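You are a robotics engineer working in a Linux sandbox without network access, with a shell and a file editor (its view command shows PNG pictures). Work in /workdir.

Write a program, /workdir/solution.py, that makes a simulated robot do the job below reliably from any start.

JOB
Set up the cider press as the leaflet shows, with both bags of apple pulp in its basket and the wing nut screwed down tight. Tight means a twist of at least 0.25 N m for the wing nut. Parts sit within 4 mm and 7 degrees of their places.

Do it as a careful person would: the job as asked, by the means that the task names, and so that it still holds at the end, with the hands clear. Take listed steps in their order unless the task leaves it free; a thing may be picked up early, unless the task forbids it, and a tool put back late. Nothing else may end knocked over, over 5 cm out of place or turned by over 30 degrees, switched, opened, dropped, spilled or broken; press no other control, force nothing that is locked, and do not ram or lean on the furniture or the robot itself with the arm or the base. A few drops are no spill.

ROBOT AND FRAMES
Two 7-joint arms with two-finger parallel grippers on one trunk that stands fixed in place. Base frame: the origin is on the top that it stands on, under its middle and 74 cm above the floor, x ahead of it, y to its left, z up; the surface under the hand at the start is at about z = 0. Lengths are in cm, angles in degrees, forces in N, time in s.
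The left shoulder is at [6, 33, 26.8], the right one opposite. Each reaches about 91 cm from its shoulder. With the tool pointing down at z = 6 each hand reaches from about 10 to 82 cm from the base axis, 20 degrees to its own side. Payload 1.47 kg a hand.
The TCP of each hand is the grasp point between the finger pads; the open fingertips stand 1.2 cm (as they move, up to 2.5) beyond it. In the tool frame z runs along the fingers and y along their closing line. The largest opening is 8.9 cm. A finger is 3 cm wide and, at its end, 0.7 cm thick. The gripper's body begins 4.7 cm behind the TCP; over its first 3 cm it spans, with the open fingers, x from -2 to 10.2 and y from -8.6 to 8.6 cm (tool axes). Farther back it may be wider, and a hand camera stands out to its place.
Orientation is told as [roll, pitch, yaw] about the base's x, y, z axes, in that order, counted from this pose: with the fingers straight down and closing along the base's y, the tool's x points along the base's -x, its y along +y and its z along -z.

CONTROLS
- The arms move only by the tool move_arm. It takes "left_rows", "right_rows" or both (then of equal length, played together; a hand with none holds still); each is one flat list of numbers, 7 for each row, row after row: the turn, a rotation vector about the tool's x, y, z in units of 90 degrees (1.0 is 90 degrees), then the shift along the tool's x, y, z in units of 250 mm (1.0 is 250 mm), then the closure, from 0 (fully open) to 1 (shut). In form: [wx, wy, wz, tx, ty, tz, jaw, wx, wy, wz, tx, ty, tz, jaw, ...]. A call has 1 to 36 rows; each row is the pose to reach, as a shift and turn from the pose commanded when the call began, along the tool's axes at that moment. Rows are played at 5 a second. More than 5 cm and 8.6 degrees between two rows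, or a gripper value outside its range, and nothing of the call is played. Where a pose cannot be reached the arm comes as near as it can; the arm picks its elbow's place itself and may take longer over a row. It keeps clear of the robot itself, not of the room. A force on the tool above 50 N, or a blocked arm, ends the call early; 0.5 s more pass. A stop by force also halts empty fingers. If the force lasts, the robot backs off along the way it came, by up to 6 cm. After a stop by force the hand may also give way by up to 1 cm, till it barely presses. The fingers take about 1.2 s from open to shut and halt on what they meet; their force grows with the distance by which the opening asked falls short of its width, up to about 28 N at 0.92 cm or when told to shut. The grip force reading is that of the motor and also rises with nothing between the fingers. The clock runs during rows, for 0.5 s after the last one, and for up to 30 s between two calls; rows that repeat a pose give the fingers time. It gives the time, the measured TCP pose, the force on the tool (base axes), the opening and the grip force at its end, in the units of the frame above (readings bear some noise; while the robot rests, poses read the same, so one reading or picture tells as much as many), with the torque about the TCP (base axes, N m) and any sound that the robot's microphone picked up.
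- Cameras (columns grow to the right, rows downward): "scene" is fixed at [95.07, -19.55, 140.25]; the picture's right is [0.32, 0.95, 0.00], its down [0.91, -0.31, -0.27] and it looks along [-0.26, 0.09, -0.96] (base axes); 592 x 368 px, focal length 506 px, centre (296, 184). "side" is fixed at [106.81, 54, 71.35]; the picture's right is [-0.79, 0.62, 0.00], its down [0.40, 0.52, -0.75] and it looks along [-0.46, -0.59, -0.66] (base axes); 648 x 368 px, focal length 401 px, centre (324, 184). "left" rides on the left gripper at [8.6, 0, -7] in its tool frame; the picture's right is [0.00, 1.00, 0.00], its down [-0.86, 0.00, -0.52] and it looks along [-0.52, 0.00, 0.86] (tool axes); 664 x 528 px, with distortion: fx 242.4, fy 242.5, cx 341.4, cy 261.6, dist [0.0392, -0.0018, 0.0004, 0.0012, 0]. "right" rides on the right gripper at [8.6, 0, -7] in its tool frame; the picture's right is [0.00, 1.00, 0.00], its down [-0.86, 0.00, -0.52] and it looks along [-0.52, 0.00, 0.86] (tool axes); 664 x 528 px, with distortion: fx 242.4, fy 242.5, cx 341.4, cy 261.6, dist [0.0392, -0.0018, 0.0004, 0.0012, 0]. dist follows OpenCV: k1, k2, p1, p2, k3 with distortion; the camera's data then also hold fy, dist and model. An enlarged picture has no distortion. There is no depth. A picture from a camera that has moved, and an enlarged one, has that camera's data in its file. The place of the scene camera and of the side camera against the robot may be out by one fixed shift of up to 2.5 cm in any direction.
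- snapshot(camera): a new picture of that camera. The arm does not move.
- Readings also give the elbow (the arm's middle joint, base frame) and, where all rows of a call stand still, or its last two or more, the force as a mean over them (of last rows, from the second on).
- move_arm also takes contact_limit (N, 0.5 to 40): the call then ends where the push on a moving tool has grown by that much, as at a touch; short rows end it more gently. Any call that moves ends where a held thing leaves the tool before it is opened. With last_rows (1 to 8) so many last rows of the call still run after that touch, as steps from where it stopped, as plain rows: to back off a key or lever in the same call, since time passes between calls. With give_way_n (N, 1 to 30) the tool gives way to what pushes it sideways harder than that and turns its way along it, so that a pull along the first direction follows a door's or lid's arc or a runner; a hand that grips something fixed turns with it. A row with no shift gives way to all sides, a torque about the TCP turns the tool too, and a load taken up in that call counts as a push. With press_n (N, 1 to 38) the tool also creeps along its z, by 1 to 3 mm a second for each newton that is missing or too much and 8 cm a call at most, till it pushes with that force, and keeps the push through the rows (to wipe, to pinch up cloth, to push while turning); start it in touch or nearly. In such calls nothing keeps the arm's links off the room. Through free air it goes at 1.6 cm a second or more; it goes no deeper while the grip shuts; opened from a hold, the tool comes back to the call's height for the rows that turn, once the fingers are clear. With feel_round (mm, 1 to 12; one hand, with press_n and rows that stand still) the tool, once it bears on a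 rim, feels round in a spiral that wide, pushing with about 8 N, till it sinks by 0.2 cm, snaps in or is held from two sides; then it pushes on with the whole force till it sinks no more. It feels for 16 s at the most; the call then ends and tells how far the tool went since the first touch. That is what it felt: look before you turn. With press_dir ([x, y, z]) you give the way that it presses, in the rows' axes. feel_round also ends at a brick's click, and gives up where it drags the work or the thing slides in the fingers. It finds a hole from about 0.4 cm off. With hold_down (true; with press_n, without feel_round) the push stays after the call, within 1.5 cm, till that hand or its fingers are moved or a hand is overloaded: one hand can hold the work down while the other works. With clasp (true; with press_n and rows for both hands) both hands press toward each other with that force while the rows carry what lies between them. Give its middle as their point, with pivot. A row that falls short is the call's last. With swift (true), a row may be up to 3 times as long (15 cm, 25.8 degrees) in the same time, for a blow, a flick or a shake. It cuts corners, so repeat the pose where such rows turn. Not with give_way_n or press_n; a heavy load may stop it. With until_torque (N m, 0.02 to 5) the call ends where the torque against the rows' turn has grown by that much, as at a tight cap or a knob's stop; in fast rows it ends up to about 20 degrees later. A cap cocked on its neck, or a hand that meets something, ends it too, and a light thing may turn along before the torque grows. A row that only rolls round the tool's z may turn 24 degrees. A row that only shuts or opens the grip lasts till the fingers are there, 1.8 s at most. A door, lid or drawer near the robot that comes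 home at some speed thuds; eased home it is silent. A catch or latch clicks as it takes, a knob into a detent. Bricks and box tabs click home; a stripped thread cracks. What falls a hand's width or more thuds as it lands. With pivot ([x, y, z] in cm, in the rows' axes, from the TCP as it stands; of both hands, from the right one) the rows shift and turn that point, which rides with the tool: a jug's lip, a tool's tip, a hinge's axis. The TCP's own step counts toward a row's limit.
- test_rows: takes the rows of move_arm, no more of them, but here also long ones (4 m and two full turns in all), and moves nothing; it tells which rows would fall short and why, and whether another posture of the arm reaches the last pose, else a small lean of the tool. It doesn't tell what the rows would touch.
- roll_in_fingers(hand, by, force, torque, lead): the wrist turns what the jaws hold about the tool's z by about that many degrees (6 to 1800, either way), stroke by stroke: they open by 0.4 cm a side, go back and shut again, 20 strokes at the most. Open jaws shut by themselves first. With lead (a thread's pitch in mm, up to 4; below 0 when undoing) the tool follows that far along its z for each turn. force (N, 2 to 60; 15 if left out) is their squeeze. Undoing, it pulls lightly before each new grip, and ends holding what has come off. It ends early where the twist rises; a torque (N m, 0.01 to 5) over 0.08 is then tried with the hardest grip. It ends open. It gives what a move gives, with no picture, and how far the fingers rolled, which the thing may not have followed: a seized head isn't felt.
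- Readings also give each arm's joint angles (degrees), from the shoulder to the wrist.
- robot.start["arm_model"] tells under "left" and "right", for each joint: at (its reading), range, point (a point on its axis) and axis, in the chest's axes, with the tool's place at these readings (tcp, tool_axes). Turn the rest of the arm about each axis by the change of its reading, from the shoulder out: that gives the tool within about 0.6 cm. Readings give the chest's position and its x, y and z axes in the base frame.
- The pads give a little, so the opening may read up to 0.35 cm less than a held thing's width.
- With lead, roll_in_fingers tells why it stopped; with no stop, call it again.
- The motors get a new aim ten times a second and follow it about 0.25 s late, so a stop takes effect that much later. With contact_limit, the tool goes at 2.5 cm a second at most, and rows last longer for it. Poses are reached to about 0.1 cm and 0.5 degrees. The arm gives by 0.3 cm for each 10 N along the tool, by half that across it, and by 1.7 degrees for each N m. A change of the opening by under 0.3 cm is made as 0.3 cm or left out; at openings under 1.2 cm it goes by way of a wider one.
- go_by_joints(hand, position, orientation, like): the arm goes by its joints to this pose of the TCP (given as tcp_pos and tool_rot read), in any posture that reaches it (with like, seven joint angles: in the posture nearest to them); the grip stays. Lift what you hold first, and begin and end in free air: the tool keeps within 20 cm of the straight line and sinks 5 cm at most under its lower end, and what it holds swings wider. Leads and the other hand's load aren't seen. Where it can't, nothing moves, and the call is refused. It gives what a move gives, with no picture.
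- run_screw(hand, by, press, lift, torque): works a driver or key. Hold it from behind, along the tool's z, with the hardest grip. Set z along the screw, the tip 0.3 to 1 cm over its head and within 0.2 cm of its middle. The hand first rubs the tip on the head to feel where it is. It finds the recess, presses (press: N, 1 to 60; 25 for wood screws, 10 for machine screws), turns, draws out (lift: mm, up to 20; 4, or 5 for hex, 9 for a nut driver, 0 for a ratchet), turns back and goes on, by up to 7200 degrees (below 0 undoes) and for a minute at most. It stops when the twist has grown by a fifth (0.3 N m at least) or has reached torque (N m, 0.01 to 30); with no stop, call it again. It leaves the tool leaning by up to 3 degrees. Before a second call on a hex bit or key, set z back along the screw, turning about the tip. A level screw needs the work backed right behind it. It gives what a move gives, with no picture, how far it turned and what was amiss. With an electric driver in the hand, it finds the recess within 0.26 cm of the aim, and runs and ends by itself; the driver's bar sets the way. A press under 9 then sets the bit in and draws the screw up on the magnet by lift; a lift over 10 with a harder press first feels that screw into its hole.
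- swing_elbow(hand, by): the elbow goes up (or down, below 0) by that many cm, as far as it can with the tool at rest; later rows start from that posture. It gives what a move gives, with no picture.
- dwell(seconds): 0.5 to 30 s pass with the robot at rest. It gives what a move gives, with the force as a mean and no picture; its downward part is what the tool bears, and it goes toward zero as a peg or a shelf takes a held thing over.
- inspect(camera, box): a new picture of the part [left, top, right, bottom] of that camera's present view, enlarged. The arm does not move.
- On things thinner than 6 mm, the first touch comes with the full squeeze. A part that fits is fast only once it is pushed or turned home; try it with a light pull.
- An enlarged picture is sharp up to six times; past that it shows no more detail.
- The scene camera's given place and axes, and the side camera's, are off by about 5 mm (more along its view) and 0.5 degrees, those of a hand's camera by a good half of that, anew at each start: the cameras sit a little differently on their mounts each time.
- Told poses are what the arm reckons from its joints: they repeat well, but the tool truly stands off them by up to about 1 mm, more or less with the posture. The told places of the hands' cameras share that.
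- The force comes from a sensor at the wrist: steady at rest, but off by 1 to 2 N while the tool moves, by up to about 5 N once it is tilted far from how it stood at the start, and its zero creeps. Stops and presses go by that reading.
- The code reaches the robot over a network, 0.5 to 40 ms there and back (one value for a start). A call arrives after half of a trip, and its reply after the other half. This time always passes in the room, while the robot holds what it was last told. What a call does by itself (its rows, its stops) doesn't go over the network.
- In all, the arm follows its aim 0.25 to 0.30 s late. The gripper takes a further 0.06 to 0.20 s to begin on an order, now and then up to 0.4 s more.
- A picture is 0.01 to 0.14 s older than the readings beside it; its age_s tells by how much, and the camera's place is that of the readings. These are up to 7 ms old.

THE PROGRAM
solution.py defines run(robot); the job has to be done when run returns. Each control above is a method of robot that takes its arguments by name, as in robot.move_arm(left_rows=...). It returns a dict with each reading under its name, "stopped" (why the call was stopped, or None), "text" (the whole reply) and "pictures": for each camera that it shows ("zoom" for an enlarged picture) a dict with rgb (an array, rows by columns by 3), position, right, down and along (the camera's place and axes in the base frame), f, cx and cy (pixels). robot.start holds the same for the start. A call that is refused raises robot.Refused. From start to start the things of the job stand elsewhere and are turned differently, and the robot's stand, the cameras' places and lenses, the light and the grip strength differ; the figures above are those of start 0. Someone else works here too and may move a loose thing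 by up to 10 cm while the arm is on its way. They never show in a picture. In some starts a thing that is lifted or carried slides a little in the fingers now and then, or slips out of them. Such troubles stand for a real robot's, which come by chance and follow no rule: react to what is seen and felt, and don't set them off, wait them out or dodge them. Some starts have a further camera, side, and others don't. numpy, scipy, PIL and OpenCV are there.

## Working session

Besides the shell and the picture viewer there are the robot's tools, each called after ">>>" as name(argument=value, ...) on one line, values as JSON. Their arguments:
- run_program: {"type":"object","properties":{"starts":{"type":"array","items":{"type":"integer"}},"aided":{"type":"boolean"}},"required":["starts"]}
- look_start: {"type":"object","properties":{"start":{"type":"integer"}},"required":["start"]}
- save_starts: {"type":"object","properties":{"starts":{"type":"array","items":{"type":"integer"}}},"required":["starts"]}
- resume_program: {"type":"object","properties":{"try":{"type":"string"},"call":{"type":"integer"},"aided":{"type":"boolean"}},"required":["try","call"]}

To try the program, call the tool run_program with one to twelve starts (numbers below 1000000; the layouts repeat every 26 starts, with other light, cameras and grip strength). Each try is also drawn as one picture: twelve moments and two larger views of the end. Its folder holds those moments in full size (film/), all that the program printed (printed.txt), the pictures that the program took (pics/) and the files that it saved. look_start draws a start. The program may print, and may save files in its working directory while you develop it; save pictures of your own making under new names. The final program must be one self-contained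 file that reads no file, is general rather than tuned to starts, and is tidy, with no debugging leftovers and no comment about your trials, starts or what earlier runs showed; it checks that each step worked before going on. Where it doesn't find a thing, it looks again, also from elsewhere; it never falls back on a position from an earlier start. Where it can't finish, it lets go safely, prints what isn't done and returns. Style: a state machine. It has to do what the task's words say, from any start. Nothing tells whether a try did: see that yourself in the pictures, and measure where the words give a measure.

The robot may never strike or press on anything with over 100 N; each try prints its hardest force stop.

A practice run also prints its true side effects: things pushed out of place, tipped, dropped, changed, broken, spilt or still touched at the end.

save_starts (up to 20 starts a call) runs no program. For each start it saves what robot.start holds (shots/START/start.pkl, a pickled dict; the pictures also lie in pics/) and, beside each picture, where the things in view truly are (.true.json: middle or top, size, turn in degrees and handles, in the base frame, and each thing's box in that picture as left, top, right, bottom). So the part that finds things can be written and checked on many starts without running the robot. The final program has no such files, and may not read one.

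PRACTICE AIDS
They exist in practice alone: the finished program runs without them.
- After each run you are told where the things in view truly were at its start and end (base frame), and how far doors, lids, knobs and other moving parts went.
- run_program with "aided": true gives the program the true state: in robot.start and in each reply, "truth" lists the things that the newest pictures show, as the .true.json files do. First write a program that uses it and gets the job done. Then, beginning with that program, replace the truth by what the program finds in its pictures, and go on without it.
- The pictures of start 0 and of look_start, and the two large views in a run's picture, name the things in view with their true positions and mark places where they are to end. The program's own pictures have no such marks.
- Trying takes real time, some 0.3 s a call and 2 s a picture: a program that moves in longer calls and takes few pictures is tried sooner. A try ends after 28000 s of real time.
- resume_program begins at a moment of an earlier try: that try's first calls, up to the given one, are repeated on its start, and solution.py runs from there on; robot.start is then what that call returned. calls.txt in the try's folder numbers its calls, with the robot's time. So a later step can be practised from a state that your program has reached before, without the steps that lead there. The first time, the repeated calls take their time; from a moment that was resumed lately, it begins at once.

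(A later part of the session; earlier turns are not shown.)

```bash
cd /workdir && cat build.sh && wc -l dev/p*.py && cat dev/p1.py dev/p2.py
```

```text
#!/bin/bash
# build.sh dev|final [extra files]
cd /workdir/dev
if [ "$1" = final ]; then cat p1.py p2.py p3.py p4.py p5.py p6.py | grep -v '#dbg$' > ../solution.py
else shift; cat p1.py p2.py p3.py p4.py p5.py p6.py truth.py dbg.py "$@" > ../solution.py; fi
python -m py_compile ../solution.py && wc -l ../solution.py
  101 dev/p1.py
  273 dev/p2.py
  379 dev/p3.py
  354 dev/p4.py
  212 dev/p5.py
  524 dev/p6.py
 1843 total
"""Set up the cider press as its leaflet shows, then screw the wing nut down.

Lengths are in cm and angles in degrees. A pose is a 4 x 4 matrix in the robot's base frame.
The press frame stands on the table under the spindle, with x toward the spout.
"""
import itertools
import math
from collections import defaultdict
from contextlib import suppress
from dataclasses import dataclass, replace
from functools import cached_property, lru_cache

import cv2
import numpy as np
from scipy.spatial import ConvexHull
from scipy.spatial.transform import Rotation

TRAY_FLOOR = 0.4
SPINDLE_TOP = 22.3
TALLEST_PART = 10.4
FULL_OPENING = 8.88
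ANY_TURN = 24
FALLEN = 20     # the lean from which a part counts as fallen over
PLUMB_TILT = -15
TABLE = [(x, y) for x in (22, 46, 70, 94) for y in (-60, -36, -12, 12, 36, 60)]
TOOL_AT_REST = np.diag([-1.0, 1.0, -1.0])


class Trouble(Exception):
    """A step did not go as planned."""


class OutOfReach(Trouble):
    """An arm cannot get to a place; it has not moved."""


# ---------------------------------------------------------------- poses

def wrap(angle):
    return (angle + 180) % 360 - 180


def frame(x=0.0, y=0.0, z=0.0, yaw=0.0):
    c, s = math.cos(math.radians(yaw)), math.sin(math.radians(yaw))
    return np.array([[c, -s, 0, x], [s, c, 0, y], [0, 0, 1, z], [0, 0, 0, 1.0]])


def nudge(values):
    """The pose of a shift and a turn, given as six numbers."""
    pose = frame(*values[:3])
    pose[:3, :3] = Rotation.from_rotvec(values[3:6], degrees=True).as_matrix()
    return pose


def tool_frame(position, heading, tilt=0.0, bank=0.0):
    """Fingers down, camera toward `heading`; `tilt` lowers the camera, and `bank` one of the fingers."""
    pose = frame(*position)
    pose[:3, :3] = Rotation.from_euler("ZYX", [heading, tilt, 180 + bank], degrees=True).as_matrix()
    return pose


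def tool_angles(tool):
    """The heading, tilt and bank of a tool pose."""
    return wrap(Rotation.from_matrix(tool[:3, :3]).as_euler("ZYX", degrees=True) - [0, 0, 180])


def raised(pose, by):
    return frame(z=by) @ pose


def moved(pose, points):
    return points @ np.swapaxes(pose[..., :3, :3], -1, -2) + pose[..., None, :3, 3]


def yaw_of(pose):
    return math.degrees(math.atan2(pose[1, 0], pose[0, 0]))


def lean_of(pose):
    return math.degrees(math.acos(np.clip(pose[2, 2], -1, 1)))


def upright(pose):
    return frame(*pose[:3, 3], yaw_of(pose))


def apart(a, b):
    """Distance and angle between two poses."""
    turn = Rotation.from_matrix(a[:3, :3].T @ b[:3, :3]).magnitude()
    return np.linalg.norm(a[:3, 3] - b[:3, 3]), math.degrees(turn)


def between(a, b, share):
    pose = np.eye(4)
    turn = Rotation.from_matrix(a[:3, :3].T @ b[:3, :3]).as_rotvec()
    pose[:3, :3] = a[:3, :3] @ Rotation.from_rotvec(turn * share).as_matrix()
    pose[:3, 3] = a[:3, 3] + (b[:3, 3] - a[:3, 3]) * share
    return pose


inverse = np.linalg.inv


# ---------------------------------------------------------------- shapes

def unit(vectors):
    return vectors / (np.linalg.norm(vectors, axis=-1, keepdims=True) + 1e-12)


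def arc(radius, first=0.0, last=360.0, steps=None, x=0.0, y=0.0):
    steps = steps or max(3, math.ceil(abs(last - first) / min(12, 20 / radius)))
    angles = np.radians(np.linspace(first, last, steps + 1))
    return np.c_[x + radius * np.cos(angles), y + radius * np.sin(angles)]


def oblong(length, width, x=0.0, y=0.0, turn=0.0):
    corners = np.array([[1, 1, 0], [-1, 1, 0], [-1, -1, 0], [1, -1, 0], [1, 1, 0]]) * [length / 2, width / 2, 0]
    return moved(frame(yaw=turn), corners + [x, y, 0])[:, :2]


def half_ring(inner, outer, chord, rounding=0.01):
    """Outline of the part of a ring that lies beyond x = chord, with rounded corners."""
    a, b = (math.degrees(math.acos((chord + rounding) / radius)) for radius in (outer - rounding, inner + rounding))
    half = np.concatenate([arc(outer, 0, a, 20)[:-1], arc(rounding, a, 180, 4, *arc(outer - rounding, a, a)[0]),
                           arc(rounding, 180, 180 + b, 3, *arc(inner + rounding, b, b)[0])[:-1], arc(inner, b, 0, 6)])
    return np.r_[half, half[-2::-1] * [1, -1]]


def level(outline, z):
    return np.c_[outline, np.full(len(outline), z)]


def slab(low, high):
    """Corners of a body between two rectangles, each given as x0, x1, y0, y1, z."""
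    return np.array([[[[x, y, r[4]] for y in r[2:4]] for x in r[:2]] for r in (low, high)], float)


def leanings(angles, sides):
    """Turns about level axes, by each of the angles toward so many sides."""
    return [nudge([0, 0, 0, *axis, 0]) for angle in angles for axis in arc(angle, steps=sides)[:-1 if angle else 1]]


def planes_of(bodies):
    """The bounding planes of convex bodies, filled up to the same count for each."""
    planes = [np.unique(ConvexHull(body.reshape(-1, 3)).equations.round(4), axis=0) for body in bodies]
    return np.array([np.resize(each, (max(map(len, planes)), 4)) for each in planes], np.float32)


def inside(planes, points, margin):
    """Whether any of the points lies within `margin` of one of the convex bodies."""
    return bool(((planes[..., :3] @ points.T + planes[..., 3:]).max(1) < margin).any())


class Shape:
    """A rigid thing: convex bodies that take up room, edges that a camera can see, and patches of known colour."""

    def __init__(self):
        self.bodies, self.patches = [], []
        self.symmetry = 1                   # how many turns about the upright leave it the same
        self.search_step = 0.5
        self.edges = np.zeros((0, 5, 3))    # middle, direction, the normals of its two faces, length

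    @cached_property
    def planes(self):
        return planes_of(self.bodies)

    @cached_property
    def yaws(self):
        """The turns in which it is sought."""
        return np.arange(0, 360 / self.symmetry, 10) if self.symmetry < ANY_TURN else [0]

    @cached_property
    def corners(self):
        return np.concatenate(self.bodies)

    def resting(self, attitude):
        """Its pose when it is turned to an attitude and lies on the origin."""
        corners = moved(attitude, self.corners)
        return frame(*-(corners.min(0) + corners.max(0))[:2] / 2, -corners[:, 2].min()) @ attitude

    def laid(self, pose):
        """The same shape, brought to a pose."""
        shape = Shape()
        shape.bodies, shape.search_step = [moved(pose, body) for body in self.bodies], self.search_step
        shape.patches = [(colour, moved(pose, point[None])[0]) for colour, point in self.patches]
        shape.edges = np.concatenate([moved(pose, self.edges[:, :1]), self.edges[:, 1:4] @ pose[:3, :3].T, self.edges[:, 4:]], 1)
        return shape

    def lines(self, starts, ends, one_face, other_face):
        lengths = np.linalg.norm(ends - starts, axis=-1).ravel()
        counts = np.ceil(lengths / 0.4 + 1e-6).astype(int)
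        starts, ends, one_face, other_face = (np.repeat(np.broadcast_to(a, starts.shape).reshape(-1, 3), counts, 0)
                                              for a in (starts, ends, one_face, other_face))
        shares = np.concatenate([(np.arange(count) + 0.5) / count for count in counts])[:, None]
        sizes = np.repeat(lengths / counts, counts)[:, None] * np.ones(3)
        self.edges = np.r_[self.edges, np.stack([starts + shares * (ends - starts), unit(ends - starts), one_face, other_face, sizes], 1)]

    def surface(self, rings):
        """The edges of a surface through closed outlines, the outside lying to the right of their run from the first to the last."""
        grid = np.array(rings, float)
        up, round_ = np.diff(grid, axis=0), np.diff(grid, axis=1)
        normals = unit(np.cross(round_[:-1] + round_[1:], up[:, :-1] + up[:, 1:]))
        cap = np.broadcast_to([0, 0, 1.0], normals[:1].shape)
        self.lines(grid[:, :-1], grid[:, 1:], np.r_[-cap, normals], np.r_[normals, cap])
        self.lines(grid[:-1, :-1], grid[1:, :-1], np.roll(normals, 1, axis=1), normals)

    def turned(self, profile, x=0.0, y=0.0):
        """A surface of revolution through (radius, z) pairs, from its foot up."""
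        steps = len(arc(max(radius for radius, _ in profile))) - 1
        self.surface([level(arc(radius, steps=steps, x=x, y=y), z) for radius, z in profile])

    def mark(self, outline, z):
        """A line on a level face."""
        self.lines(level(outline[:-1], z), level(outline[1:], z), [0, 0, 1.0], [0, 0, -1.0])

    def body(self, outline, low, high):
        self.bodies.append(np.r_[level(outline, low), level(outline, high)])

    def box(self, outline, low, high):
        self.body(outline[:-1], low, high)
        self.surface([level(outline, low), level(outline, high)])

    def drum(self, radius, low, high, x=0.0, y=0.0):
        self.body(arc(radius, steps=14, x=x, y=y)[:-1], low, high)
        self.turned([(radius, low), (radius, high)], x, y)

    def wall(self, inner, outer, low, high, first=0, last=360, pieces=16):
        cuts = np.linspace(first, last, pieces + 1)
        for a, b in zip(cuts, cuts[1:]):
            self.body(np.r_[arc(outer, a, b, 2), arc(inner / math.cos(math.radians(b - a) / 2), a, b, 1)], low, high)

    def rod(self, start, end, radius, ball=0.0):
        """A round bar with a ball at its end."""
        start, end = np.array(start, float), np.array(end, float)
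        length, pose = np.linalg.norm(end - start), frame(*start)
        pose[:3, :3] = Rotation.align_vectors([end - start], [[0, 0, 1]])[0].as_matrix()
        profile = [(radius, 0), (radius, length)] if not ball else [(radius, 0)] + [
            (r, length + z) for r, z in arc(ball, -math.degrees(math.acos(radius / ball)), 85, 9)]
        self.surface([moved(pose, level(arc(r, steps=20), z)) for r, z in profile])
        self.bodies.append(moved(pose, np.r_[level(arc(radius, steps=6), 0), level(arc(radius, steps=6), length)]))
        if ball:
            self.bodies.append(end + np.concatenate([level(arc(r, steps=6), z) for r, z in arc(ball, -60, 60, 2)]))

    def paint(self, colour, outline, z):
        self.patches += [(colour, point) for point in level(np.array(outline, float), z)]


def build_shapes():
    shapes = defaultdict(Shape)

    pan, rim, spout, spindle = shapes["pan"], shapes["pan rim"], shapes["pan spout"], shapes["spindle"]
    for shape in (pan, rim):
        shape.turned([(8.6, 4.0), (9.1, 5.9), (8.68, 5.9), (8.22, 4.5)])
        shape.body(arc(8.6, steps=16), 4.0, 4.5)
        shape.wall(8.6, 9.0, 4.5, 5.9)
        shape.paint("red", arc(8.0, steps=12), 4.5)
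        shape.paint("red", arc(8.85, steps=12), 5.9)
    for shape in (pan, rim, spindle):
        shape.turned([(0.7, 4.5), (0.7, 22.1), (0.6, SPINDLE_TOP)])
        shape.body(arc(0.7, steps=12), 4.5, 22.2)
    spindle.paint("grey", arc(0.35, steps=4), SPINDLE_TOP)
    for shape in (pan, spout):
        for k in range(6):
            shape.surface([level(oblong(length, 1.0, 7.72 - length / 2, turn=30 + 60 * k), z) for length, z in ((0.54, 4.5), (0.36, 5.2))])
        shape.mark(arc(0.38, 60, 300, 8, x=7.88), 4.5)
        shape.rod((8.6, 0, 4.3), (10.2, 0, 3.8), 0.45, 0.5)
    spout.paint("black", [(7.85, 0)], 4.5)
    spout.paint("brass", [(10, 0)], 4.3)

    drain = shapes["drain plate"]
    drain.turned([(5.85, 0), (5.7, 0.6)])
    drain.body(arc(5.7, steps=16), 0, 0.6)
    drain.drum(1.3, 0.6, 2.4)
    drain.mark(arc(0.77), 2.32)
    drain.paint("grey", np.r_[arc(3.7, steps=6), arc(4.65, steps=10)], 0.6)

    basket = shapes["basket half"]
    for k in range(-4, 5):
        basket.box(oblong(0.76, 1.7, 6.35, turn=20 * k), 0, 10)
    for z in (1.15, 2.25, 7.9, 9.1):
        basket.mark(arc(6.87, -84, 84), z)
    for side in (1, -1):
        basket.drum(0.75, 7.1, 9.05, 1.15, 7.98 * side)
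        basket.mark(arc(0.45, x=1.15, y=7.98 * side), 9.05)
    basket.paint("oak", arc(6.35, -80, 80, 8), 10)
    basket.paint("black", [(1.15, 8), (1.15, -8)], 9.0)

    staple = shapes["staple"]
    staple.box(oblong(3.5, 0.75), 2.5, 4.15)
    for side in (1, -1):
        staple.drum(0.25, 0, 2.5, 1.15 * side)
    staple.paint("brass", [(-1, 0), (0, 0), (1, 0)], 3.8)
    shapes["staple holder"].box(oblong(4.4, 1.8), -0.2, 2.38)

    bag = shapes["bag"]
    bag.surface([level(half_ring(1.6 + inset, 5.6 - inset, 0.32 + inset, 0.6 - inset), z)
                 for inset, z in ((0.35, 0.1), (0.05, 0.33), (0, 0.55), (0, 6.5), (0.1, 6.76), (0.35, 6.9))])
    bag.wall(1.7, 5.55, 0, 6.8, -78, 78, 5)
    for radius, z, span in ((3.61, 7.07, 66), (3.79, 7.07, 66), (5.65, 4.55, 78), (5.65, 2.35, 78)):
        bag.mark(arc(radius, -span, span), z)
    bag.paint("burlap", np.r_[arc(2.7, -60, 60, 3), arc(4.6, -70, 70, 5)], 7)

    moon = shapes["half-moon plate"]
    moon.surface([level(half_ring(1.0, 5.75, 0.15), z) for z in (0, 1.2)])
    moon.wall(1.0, 5.75, 0, 1.2, -82, 82, 5)
    moon.box(oblong(1.5, 7.2, 3.0), 1.2, 2.8)
    moon.paint("beech", [(3, y) for y in (-2.8, -1.4, 0, 1.4, 2.8)], 2.8)
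    moon.paint("beech", [(1.1, 4.4), (1.1, 2.4), (1.1, -2.4), (1.1, -4.4), (4.8, 0)], 1.2)

    shapes["block"].box(oblong(9.2, 2.6), 0, 2.6)
    shapes["block"].paint("walnut", [(x, 0) for x in (-3.6, -1.8, 0, 1.8, 3.6)], 2.6)

    thrust = shapes["thrust plate"]
    thrust.drum(4.0, 0, 0.5)
    thrust.drum(1.5, 0.9, 2.0)
    thrust.mark(arc(0.8), 1.94)
    thrust.paint("black", arc(2.9, steps=10), 0.5)

    washer = shapes["washer"]
    washer.drum(1.7, 0, 0.4)
    washer.mark(arc(0.84), 0.4)
    washer.paint("brass", arc(1.3, steps=8), 0.4)
    shapes["washer holder"].box(oblong(4.9, 2.15), -0.8, 0)

    nut = shapes["wing nut"]
    nut.drum(1.6, 0, 3.2)
    nut.mark(arc(0.85), 3.2)
    for side in (1, -1):
        nut.rod((1.6 * side, 0, 1.15), (4.6 * side, 0, 1.45), 0.42, 0.8)
    nut.paint("crimson", arc(1.25, steps=6), 3.2)
    nut.paint("crimson", [(4.65, 0), (-4.65, 0)], 1.6)

    leaflet = shapes["leaflet"]
    ridge = np.array([(9.65, 0.2), (-5.3, 26.4), (-9.65, 0.2)])
    cuts = np.r_[-9.65, np.linspace(-5.3, 9.65, 7)]
    for span in zip(cuts, cuts[1:]):
        leaflet.bodies.append(np.array([(x, y, z) for x in span for y in (-21, 21) for z in (0, np.interp(x, *ridge[::-1].T))]))
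    board = np.array([(x, y, z) for (x, z), y in zip(ridge[[0, 0, 1, 1, 0]], (-21, 21, 21, -21, -21))])
    leaflet.lines(board[:-1], board[1:], [0, 0, 1.0], [0, 0, -1.0])
    leaflet.patches = [("paper", board[0] + up * (board[3] - board[0]) + [0.1, y, 0]) for up in np.linspace(0.03, 0.97, 5) for y in np.linspace(1, 41, 7)]
    leaflet.search_step, leaflet.yaws = 1.0, np.arange(-80, 81, 10)

    for name in ("staple", "washer"):
        part, holder, both = shapes[name], shapes[name + " holder"], shapes[name + " with holder"]
        both.bodies, both.patches, both.edges = part.bodies + holder.bodies, part.patches, np.r_[part.edges, holder.edges]
        part.symmetry = holder.symmetry = both.symmetry = 2
        part.search_step = both.search_step = 0.35
    shapes["block"].symmetry = nut.symmetry = 2
    rim.symmetry = spindle.symmetry = drain.symmetry = thrust.symmetry = washer.symmetry = ANY_TURN
    return dict(shapes)


SHAPES = build_shapes()


@dataclass(eq=False)
class Thing:
    name: str
    pose: np.ndarray
    holder: "Thing" = None
    plan: "Plan" = None     # how it was put on the press

    @property
    def shape(self):
        return SHAPES[self.name]

    def bodies(self):
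        return [moved(self.pose, body) for body in self.shape.bodies]

    def corners(self):
        return moved(self.pose, self.shape.corners)

    def middle(self):
        return (self.corners().min(0) + self.corners().max(0)) / 2
```

```bash
cd /workdir && cat dev/p3.py
```

```text
# ---------------------------------------------------------------- the gripper and the room around it

def finger_reach(opening):
    """How far the fingertips stand beyond the TCP."""
    return math.sqrt(5.5 ** 2 - (opening / 2 - 0.89) ** 2) - 3.0


def gripper_bodies(opening):
    tip, half = finger_reach(opening), opening / 2
    knuckle = 5.3 + 0.39 * opening
    finger = [slab((-1.5, 1.5, half, half + 0.7, tip), (-1.5, 1.5, half, half + 0.7, tip - 4)),
              slab((-0.8, 0.8, half, half + 1.45, tip - 1), (-0.8, 0.8, half, half + 1.45, tip - 4)),
              slab((-1.45, 1.45, half + 0.2, half + 1.6, tip - 4), (-1.45, 1.45, half, half + 3.2, tip - 6.2)),
              slab((-0.7, 0.7, half + 1, half + 3, tip - 5.7), (-0.7, 0.7, half + 1, knuckle, tip - 6.8)),
              slab((-0.7, 0.7, 4, knuckle, tip - 6.8), (-0.7, 0.7, 4, knuckle, tip - 9))]
    return finger + [body * [1, -1, 1] for body in finger] + [
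        slab((-2, 2.8, -5.2, 5.2, -4.7), (-3.7, 3.8, -5.2, 5.2, -15)),
        slab((-3.8, 3.8, -5.5, 5.5, -15), (-4.5, 4.5, -5.5, 5.5, -24)),
        slab((-5.6, -3.2, -1.5, 1.5, -8.3), (-5.6, -3.2, -1.5, 1.5, -12)),
        slab((9.2, 9.9, -1.5, 1.5, -6.6), (7.4, 11.2, -1.5, 1.5, -8.2)),
        slab((7.5, 11.1, -1.5, 1.5, -8.2), (3.5, 5.5, -0.6, 0.6, -12.5))]


@lru_cache(maxsize=None)
def gripper_skin(opening):
    """Points all over the outside of the gripper, in the tool frame."""
    skin = []
    for corners in gripper_bodies(opening):
        shares = [np.linspace(0, 1, 2 + int(np.linalg.norm(np.diff(corners, axis=k), axis=3).max() / 1.1)) for k in range(3)]
        grid = np.stack(np.meshgrid(*shares), -1).reshape(-1, 3)
        grid = grid[((grid == 0) | (grid == 1)).any(1)]
        weights = np.stack([1 - grid, grid], 2)
        skin.append(np.einsum("na,nb,nc,abcd->nd", weights[:, 0], weights[:, 1], weights[:, 2], corners))
    return np.concatenate(skin)


class Relief:
    """Height map of what stands on the table. The hand comes and goes vertically, so this tells what it meets."""
    CELL = 0.2
    CORNER = np.array([-25.0, -100.0])

    def __init__(self, bodies):
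        self.heights = np.zeros((700, 1000), np.float32)
        self.grown = {}
        for body in sorted(bodies, key=lambda body: body[:, 2].max()):
            cells = np.round((body[:, :2] - self.CORNER) / self.CELL * 16).astype(np.int32)[:, ::-1]
            cv2.fillConvexPoly(self.heights, cv2.convexHull(cells.copy()), float(body[:, 2].max()), shift=4)

    def headroom(self, points, margin):
        """Least height of each set of points over anything within `margin` of them."""
        if margin not in self.grown:
            size = 2 * round(margin / self.CELL) + 1
            self.grown[margin] = cv2.dilate(self.heights, cv2.getStructuringElement(cv2.MORPH_ELLIPSE, (size, size)))
        cells = np.round((points[..., :2] - self.CORNER) / self.CELL).astype(int)
        cells = np.clip(cells, 0, np.array(self.heights.shape) - 1)
        return (points[..., 2] - self.grown[margin][cells[..., 0], cells[..., 1]]).min(-1)

    def crowding(self, poses, opening):
        """A cost for each tool pose that grows as things come near the gripper; infinite where they touch."""
        skin = gripper_skin(round(opening, 1))
        fingers, rest = moved(poses, skin[skin[:, 2] > -1.6]), moved(poses, skin[skin[:, 2] <= -1.6])
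        cost = np.zeros(len(poses))
        for margin, price in ((0.0, np.inf), (0.2, 6), (0.4, 3), (0.8, 1.5), (1.4, 0.7), (2.2, 0.3)):
            tight = (self.headroom(fingers, margin) < 0.05) | (self.headroom(rest, margin) < 0.2 + 0.6 * margin)
            cost[tight] += price
        return cost


# ---------------------------------------------------------------- the arms

def spin(axis, angle):
    """Rotation matrices about one unit axis, for an array of angles in radians."""
    k = np.array([[0, -axis[2], axis[1]], [axis[2], 0, -axis[0]], [-axis[1], axis[0], 0]])
    return np.eye(3) + np.sin(angle)[:, None, None] * k + (1 - np.cos(angle))[:, None, None] * (k @ k)


class Chain:
    """Kinematics of one arm, for many postures at once."""

    def __init__(self, start, side):
        model, chest = start["arm_model"][side], np.array(start["chest axes"], float)
        self.at = np.array(model["at"], float)
        self.range = np.array(model["range"], float)
        self.points = np.array(model["point"]) @ chest + start["chest position"]
        self.axes = np.array(model["axis"]) @ chest
        self.axes /= np.linalg.norm(self.axes, axis=1, keepdims=True)
        self.tcp = np.array(model["tcp"]) @ chest + start["chest position"]
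        self.tool = (np.array(model["tool_axes"]) @ chest).T
        self.shoulder = self.points[0]
        self.sense = np.sign(self.axes[0, 2])

    def forward(self, q):
        turn, shift = np.tile(np.eye(3), (len(q), 1, 1)), np.zeros((len(q), 3))
        points, axes = [], []
        for j in range(7):
            points.append(turn @ self.points[j] + shift)
            axes.append(turn @ self.axes[j])
            turn = turn @ spin(self.axes[j], np.radians(q[:, j] - self.at[j]))
            shift = points[-1] - turn @ self.points[j]
        return turn @ self.tcp + shift, turn @ self.tool, np.stack(points, 1), np.stack(axes, 1)

    def solve(self, poses):
        """Elbow-up joint angles for tool poses, with each one's remaining error in cm."""
        pos, rot = poses[:, :3, 3], poses[:, :3, :3]
        out = pos - 24 * rot[:, :, 2] - self.shoulder
        bearing = np.degrees(np.arctan2(out[:, 1], out[:, 0]))
        facing = np.degrees(np.arctan2(rot[:, 1, 0], rot[:, 0, 0]))
        q = np.tile([0.0, 10, 0, 110, 0, 70, 0], (len(pos), 1))
        q[:, 0], q[:, 6] = self.sense * bearing, -self.sense * wrap(facing - bearing)
        free = [0, 1, 3, 4, 5, 6]
        for _ in range(18):
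            p, r, points, axes = self.forward(q)
            error = np.c_[pos - p, 10 * np.cross(r, rot, axis=1).sum(2)]
            jac = np.concatenate([np.cross(axes, p[:, None] - points), 20 * axes], 2)[:, free]
            step = np.linalg.solve(jac @ jac.transpose(0, 2, 1) + 2 * np.eye(6), jac @ error[..., None])[..., 0]
            q[:, free] += np.degrees(step * np.minimum(1, 0.5 / (np.abs(step).max(1, keepdims=True) + 1e-9)))
            q[:, 3] = np.maximum(q[:, 3], 22)
        q[:, 6] = wrap(q[:, 6])
        return q, np.linalg.norm(error, axis=1)


class Hand:
    """One arm: its latest readings, its moves and its camera."""

    def __init__(self, robot, side):
        self.robot, self.side = robot, side
        self.chain = Chain(robot.start, side)
        self.shift = self.mount_error = np.eye(4)     # corrections to the told places of the arm and of its camera
        self.read(robot.start)
        self.closure = 1 - min(1.0, self.opening / FULL_OPENING)
        self.lens = robot.start["pictures"][side]
        self.mount = inverse(self.pose) @ camera_pose(self.lens)
        self.outward = 1 if side == "left" else -1
        self.rest = self.polar(34, 8, 50)
        self.neighbour = None                         # points along the other arm when that is at rest

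    def polar(self, radius, bearing, z, tilt=0.0):
        """A tool pose about the shoulder, with the camera facing away; `bearing` counts toward the arm's own side."""
        bearing *= self.outward
        return tool_frame([*self.chain.shoulder[:2] + arc(radius, bearing, bearing)[0], z], bearing, tilt)

    def watch(self, point):
        """Rest from now on with the camera turned toward the point."""
        x, y, z = self.rest[:3, 3] - point
        self.rest = tool_frame(self.rest[:3, 3], math.degrees(math.atan2(y, x)), math.degrees(math.atan2(math.hypot(x, y) + 10, z + 3)) - 33)

    def bearing(self, point):
        out = point - self.chain.shoulder
        return math.degrees(math.atan2(out[1], out[0]))

    def read(self, reply):
        self.pose = self.shift @ frame(*reply[self.side + "_tcp_pos"])
        self.pose[:3, :3] = Rotation.from_euler("xyz", reply[self.side + "_tool_rot"], degrees=True).as_matrix() @ TOOL_AT_REST
        self.force = np.array(reply[self.side + "_wrist_force"], float)
        self.opening = reply[self.side + "_gripper_width"]
        self.joints = np.array(reply[self.side + "_joint angles"], float)
        return reply

    def correct(self, shift, mount_error):
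        self.pose = shift @ inverse(self.shift) @ self.pose
        self.shift, self.mount_error = shift, mount_error

    def play(self, poses, **guards):
        """Go through the poses in one call; tells why it was stopped, or None."""
        rows = []
        for step in inverse(self.pose) @ np.array(poses):
            rows += [*Rotation.from_matrix(step[:3, :3]).as_rotvec() / (math.pi / 2), *step[:3, 3] / 25, self.closure]
        return self.read(self.robot.move_arm(**{self.side + "_rows": [float(v) for v in rows]}, **guards))["stopped"]

    def set_opening(self, opening, rows=2):
        self.closure = 1 - opening / FULL_OPENING
        self.play([self.pose] * rows)

    def follow(self, waypoints, pace=4.0):
        """Travel along the waypoints, gathering speed and losing it gently; `pace` is in cm a row."""
        for _ in range(6):
            route = [self.pose] + list(waypoints)
            marks = np.cumsum([0] + [max(gap / pace, turn / 7.5, 1e-6) for gap, turn in map(apart, route, route[1:])])
            count = math.ceil(marks[-1]) + (2 if marks[-1] > 0.5 else 0)
            speeds = np.minimum(1, np.minimum(np.arange(1, count + 1), np.arange(count, 0, -1)) / 3)
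            shares = np.interp(np.cumsum(speeds)[:36] / speeds.sum() * marks[-1], marks, np.arange(len(route)))
            legs = np.minimum(shares.astype(int), len(route) - 2)
            poses = [between(route[k], route[k + 1], share - k) for k, share in zip(legs, shares)]
            stopped = self.play(poses)
            if stopped:
                raise Trouble(f"the {self.side} arm was stopped: {stopped}")
            gap, turn = apart(self.pose, poses[-1])
            if gap > 1.0 or turn > 4:
                raise Trouble(f"the {self.side} arm fell short by {gap:.1f} cm and {turn:.0f} degrees")
            if count <= 36:
                return
            waypoints = route[legs[-1] + 1:]

    def settle(self, goal):
        """Go to a nearby pose and trim what is left of the way, unless something is touched."""
        for _ in range(3):
            gap, turn = apart(self.pose, goal)
            if gap < 0.07 and turn < 0.5 or self.feel(goal, 4.0):
                break

    def feel(self, goal, limit=5.0, pace=0.5):
        """Go straight to a pose slowly; True if something was touched on the way."""
        start = self.pose
        legs = math.ceil(apart(start, goal)[0] / 7 + 1e-6)
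        for leg in range(1, legs + 1):
            end = between(start, goal, leg / legs)
            gap, turn = apart(self.pose, end)
            count = min(36, math.ceil(max(gap / pace, turn / 3) + 1e-6))
            if self.play([between(self.pose, end, k / count) for k in range(1, count + 1)], contact_limit=limit):
                return True
        if apart(self.pose, goal)[0] > 0.6:
            raise Trouble(f"the {self.side} arm fell short")
        return False

    def drag(self, motion, force):
        """Press down on what the fingertips touch, and move them sideways till they are felt to have made the motion."""
        press = {"press_n": force, "press_dir": (-self.pose[2, :3]).tolist()}
        self.play([self.pose] * 4, **press)
        goal = motion @ self.pose
        for _ in range(7):
            goal[2, 3] = self.pose[2, 3]
            gap, turn = apart(self.pose, goal)
            if gap < 0.07 and turn < 0.8:
                break
            self.play([between(self.pose, goal, min(1, 0.35 / gap) * share) for share in (0.5, 1)], **press)

    def back_off(self, goal):
        """Draw back to a pose from something that the fingers may still touch."""
        for _ in range(3):
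            if not self.play([between(self.pose, goal, share) for share in (0.1, 0.25, 0.5, 0.8, 1)]):
                return
        raise Trouble(f"the {self.side} hand does not come free")

    def posture(self, pose):
        """Joint angles with the elbow above the arm, and the shoulder not turned outward, where its housing sweeps the middle."""
        joints = self.chain.solve(pose[None])[0][0]
        return joints + max(0.0, -joints[0]) * np.array([1, 0, -1, 0, 0, 0, 0])

    def unfold(self, goal):
        """Go to a pose by the joints, which also tidies the arm's posture."""
        orientation = Rotation.from_matrix(goal[:3, :3] @ TOOL_AT_REST).as_euler("xyz", degrees=True)
        self.read(self.robot.go_by_joints(hand=self.side, position=goal[:3, 3].tolist(), orientation=orientation.tolist(),
                                          like=self.posture(goal).tolist()))

    def tidy(self, leeway):
        """Go back to that posture if the shoulder has strayed from it by more degrees than `leeway`, and there is room."""
        if abs(self.joints[0] - self.posture(self.pose)[0]) > leeway:
            with suppress(self.robot.Refused):
                self.unfold(self.pose)

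    def skeleton(self):
        """Points along the resting arm, from its foot to its fingers."""
        corners = [self.chain.shoulder * [1, 1, 0], *self.chain.forward(self.posture(self.rest)[None])[2][0, [1, 3, 4, 6]], self.rest[:3, 3]]
        return np.concatenate([np.linspace(a, b, 7) for a, b in zip(corners, corners[1:])])

    def strain(self, poses, relief, in_a_row=False):
        """A cost for each tool pose that grows toward the arm's limits; infinite beyond them or where a link meets something."""
        joints, error = self.chain.solve(poses)
        room = np.minimum(joints - self.chain.range[:, 0], self.chain.range[:, 1] - joints).min(1)
        if in_a_row:
            room[1:] *= np.abs(np.diff(joints, axis=0)).max(1) < 40
        points = self.chain.forward(joints)[2]
        links = np.concatenate([points[:, [a]] + np.linspace(first, 1, 12)[:, None] * (points[:, [b]] - points[:, [a]])
                                for a, b, first in ((1, 3, 0.45), (3, 4, 0), (4, 6, 0))], 1)
        headroom = relief.headroom(links, 4.0)
        links = np.concatenate([links[:, 1::2], moved(poses, np.array([[0, 0, -16], [0, 0, -8], [0, 0, 0]]))], 1)
        gap = np.linalg.norm(links[:, :, None] - self.neighbour, axis=3).min((1, 2))
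        cost = sum(np.clip(wanted - given, 0, None) * price
                   for wanted, given, price in ((22, room, 1 / 8), (60, joints[:, 3], 1 / 12), (8, headroom, 2), (21, gap, 1)))
        return np.where((error > 0.1) | (room < 4) | (headroom < 4.5) | (gap < 16.5), np.inf, cost)

    def flight(self, start, goal, relief, outline):
        """Poses that rise from `start`, swing about the shoulder over everything, and end above `goal`.

        `outline` holds the points of the gripper and its load. Gives None where the arm cannot follow.
        """
        shoulder = self.chain.shoulder
        ends = []
        for pose in (start, goal):
            out, bearing = pose[:3, 3] - shoulder, self.bearing(pose[:3, 3])
            roll = -self.chain.sense * self.chain.solve(pose[None])[0][0, 6]
            heading, tilt, bank = tool_angles(pose)
            ends.append([math.hypot(*out[:2]), bearing, roll + wrap(heading - bearing - roll), tilt, bank, pose[2, 3]])
        a, b = np.array(ends)
        span = np.linalg.norm(goal[:2, 3] - start[:2, 3])
        ways = []
        for floor, tuck in itertools.product((TALLEST_PART * (span > 3), 0), (0, 10, 20)):
            count = 2 + int(max((span + 2 * tuck) / 1.5, np.abs(b - a)[2:5].max() / 7))
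            steps = np.linspace(a, b, count)
            steps[:, 0] -= np.clip(steps[:, 0] - 34, 0, tuck) * np.sin(np.linspace(0, math.pi, count))
            poses = np.array([tool_frame([*shoulder[:2] + arc(radius, bearing, bearing, 1)[0], z], bearing + roll, tilt, bank)
                              for radius, bearing, roll, tilt, bank, z in steps])
            points = moved(poses, outline)
            headroom = np.minimum(relief.headroom(points, 3.0), points[..., 2].min(1) - floor)
            least = poses[:, 2, 3] + np.maximum(0, 2.0 - headroom)
            poses[:, 2, 3] = np.minimum(np.maximum.accumulate(least), np.maximum.accumulate(least[::-1])[::-1])
            poses[:, 2, 3] = [max(z - 1.2 * abs(k - n) for n, z in enumerate(poses[:, 2, 3])) for k in range(count)]
            strain = self.strain(poses, relief, in_a_row=True)
            ways.append((strain.max() + tuck / 20 - floor / 5, list(poses)))
            if strain.max() < strain[[0, -1]].max() + 1 < np.inf:
                break
        strain, way = min(ways, key=lambda way: way[0])
        return way if np.isfinite(strain) else None

    def outline(self):
        return gripper_skin(round(max(self.opening, (1 - self.closure) * FULL_OPENING), 1))

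    def fly(self, goal, relief, load=None):
        """Go over everything to a pose; `load` holds the points of what is carried, in the tool frame."""
        way = self.flight(self.pose, goal, relief, self.outline() if load is None else np.r_[self.outline(), load])
        if way is None:
            raise OutOfReach(f"the {self.side} arm finds no way")
        if load is None and abs(self.joints[0] - self.posture(self.pose)[0]) > 14:
            self.follow(way[:1])
            self.tidy(0)
        self.follow(way + [goal], 4.5 if load is None else 3.0)

    def park(self, relief):
        if apart(self.pose, self.rest)[0] < 1:
            return
        if self.flight(self.pose, self.rest, relief, self.outline()):
            self.fly(self.rest, relief)
        else:
            self.play([raised(self.pose, by) for by in np.arange(0, max(1, 38 - self.pose[2, 3]), 2)])
            self.unfold(self.rest)

    def aimed(self, point, turn, tilt, z, aside=0.0):
        """A tool pose at height z whose camera looks down on the point; `turn` counts from the arm's own direction.

        At PLUMB_TILT the camera stands straight above the point.
        """
        heading = self.bearing(point) + turn
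        pose = tool_frame([0, 0, z], heading, tilt)
        pose[:2, 3] = (frame(*point, heading) @ frame(0.35 * (tilt - PLUMB_TILT), aside) - pose @ self.mount)[:2, 3]
        return pose

    def easiest(self, poses, costs, relief):
        """The cheapest of the poses that the arm can get to."""
        costs = costs + self.strain(poses, relief)
        for k in np.argsort(costs)[:12]:
            if np.isfinite(costs[k]) and self.flight(self.pose, poses[k], relief, self.outline()):
                return poses[k]
        raise OutOfReach(f"the {self.side} arm cannot get over the place")

    def viewpoint(self, point, relief, tilt=0, z=30):
        """An easy tool pose from which the camera looks down on the point, if possible with that tilt and height."""
        poses = np.array([self.aimed(point, turn, lean, height) for turn in range(-120, 121, 30)
                          for lean in (0, PLUMB_TILT, -30) for height in (z, z - 6)])
        costs = [apart(pose, self.pose)[1] / 180 + abs(tool_angles(pose)[1] - tilt) / 10 + (z - pose[2, 3]) / 8 for pose in poses]
        return self.easiest(poses, costs + relief.crowding(raised(poses, -2), FULL_OPENING), relief)

    def slopes(self, points):
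        local = moved(inverse(self.pose @ self.mount), points)
        return local[:, :2] / np.maximum(local[:, 2:], 1.0)

    def overlooks(self, points):
        """Whether the camera sees the points from well above, and not behind the fingers."""
        across, down = self.slopes(points).T
        steep = unit(points - (self.pose @ self.mount)[:3, 3])[:, 2] < -0.8
        return bool(np.all(steep & (np.abs(across) < 0.9) & (down > -0.9) & (down < 0.15)))

    def screen(self):
        return self.pose, planes_of(gripper_bodies(self.opening)[:-2])

    def view(self, picture):
        return View(picture, self.shift, self.mount_error, [self.screen()])

    def look(self, points, margin):
        """An enlarged view of the points, with a margin in cm around them."""
        slopes = self.slopes(np.concatenate([points + margin * step for step in np.r_[np.eye(3), -np.eye(3)]]))
        pixels = slopes * (1 + self.lens["dist"][0] * (slopes ** 2).sum(1, keepdims=True)) * self.lens["f"]
        size = np.array(self.lens["rgb"].shape[1::-1])
        pixels = np.clip(pixels + [self.lens["cx"], self.lens["cy"]], 0, size)
        half = max(1 / 5, *np.ptp(pixels, axis=0) / size) * size / 2
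        middle = np.clip((pixels.min(0) + pixels.max(0)) / 2, half, size - half)
        box = np.r_[middle - half, middle + half].round().astype(int).tolist()
        return self.view(self.robot.inspect(camera=self.side, box=box)["pictures"]["zoom"])
```

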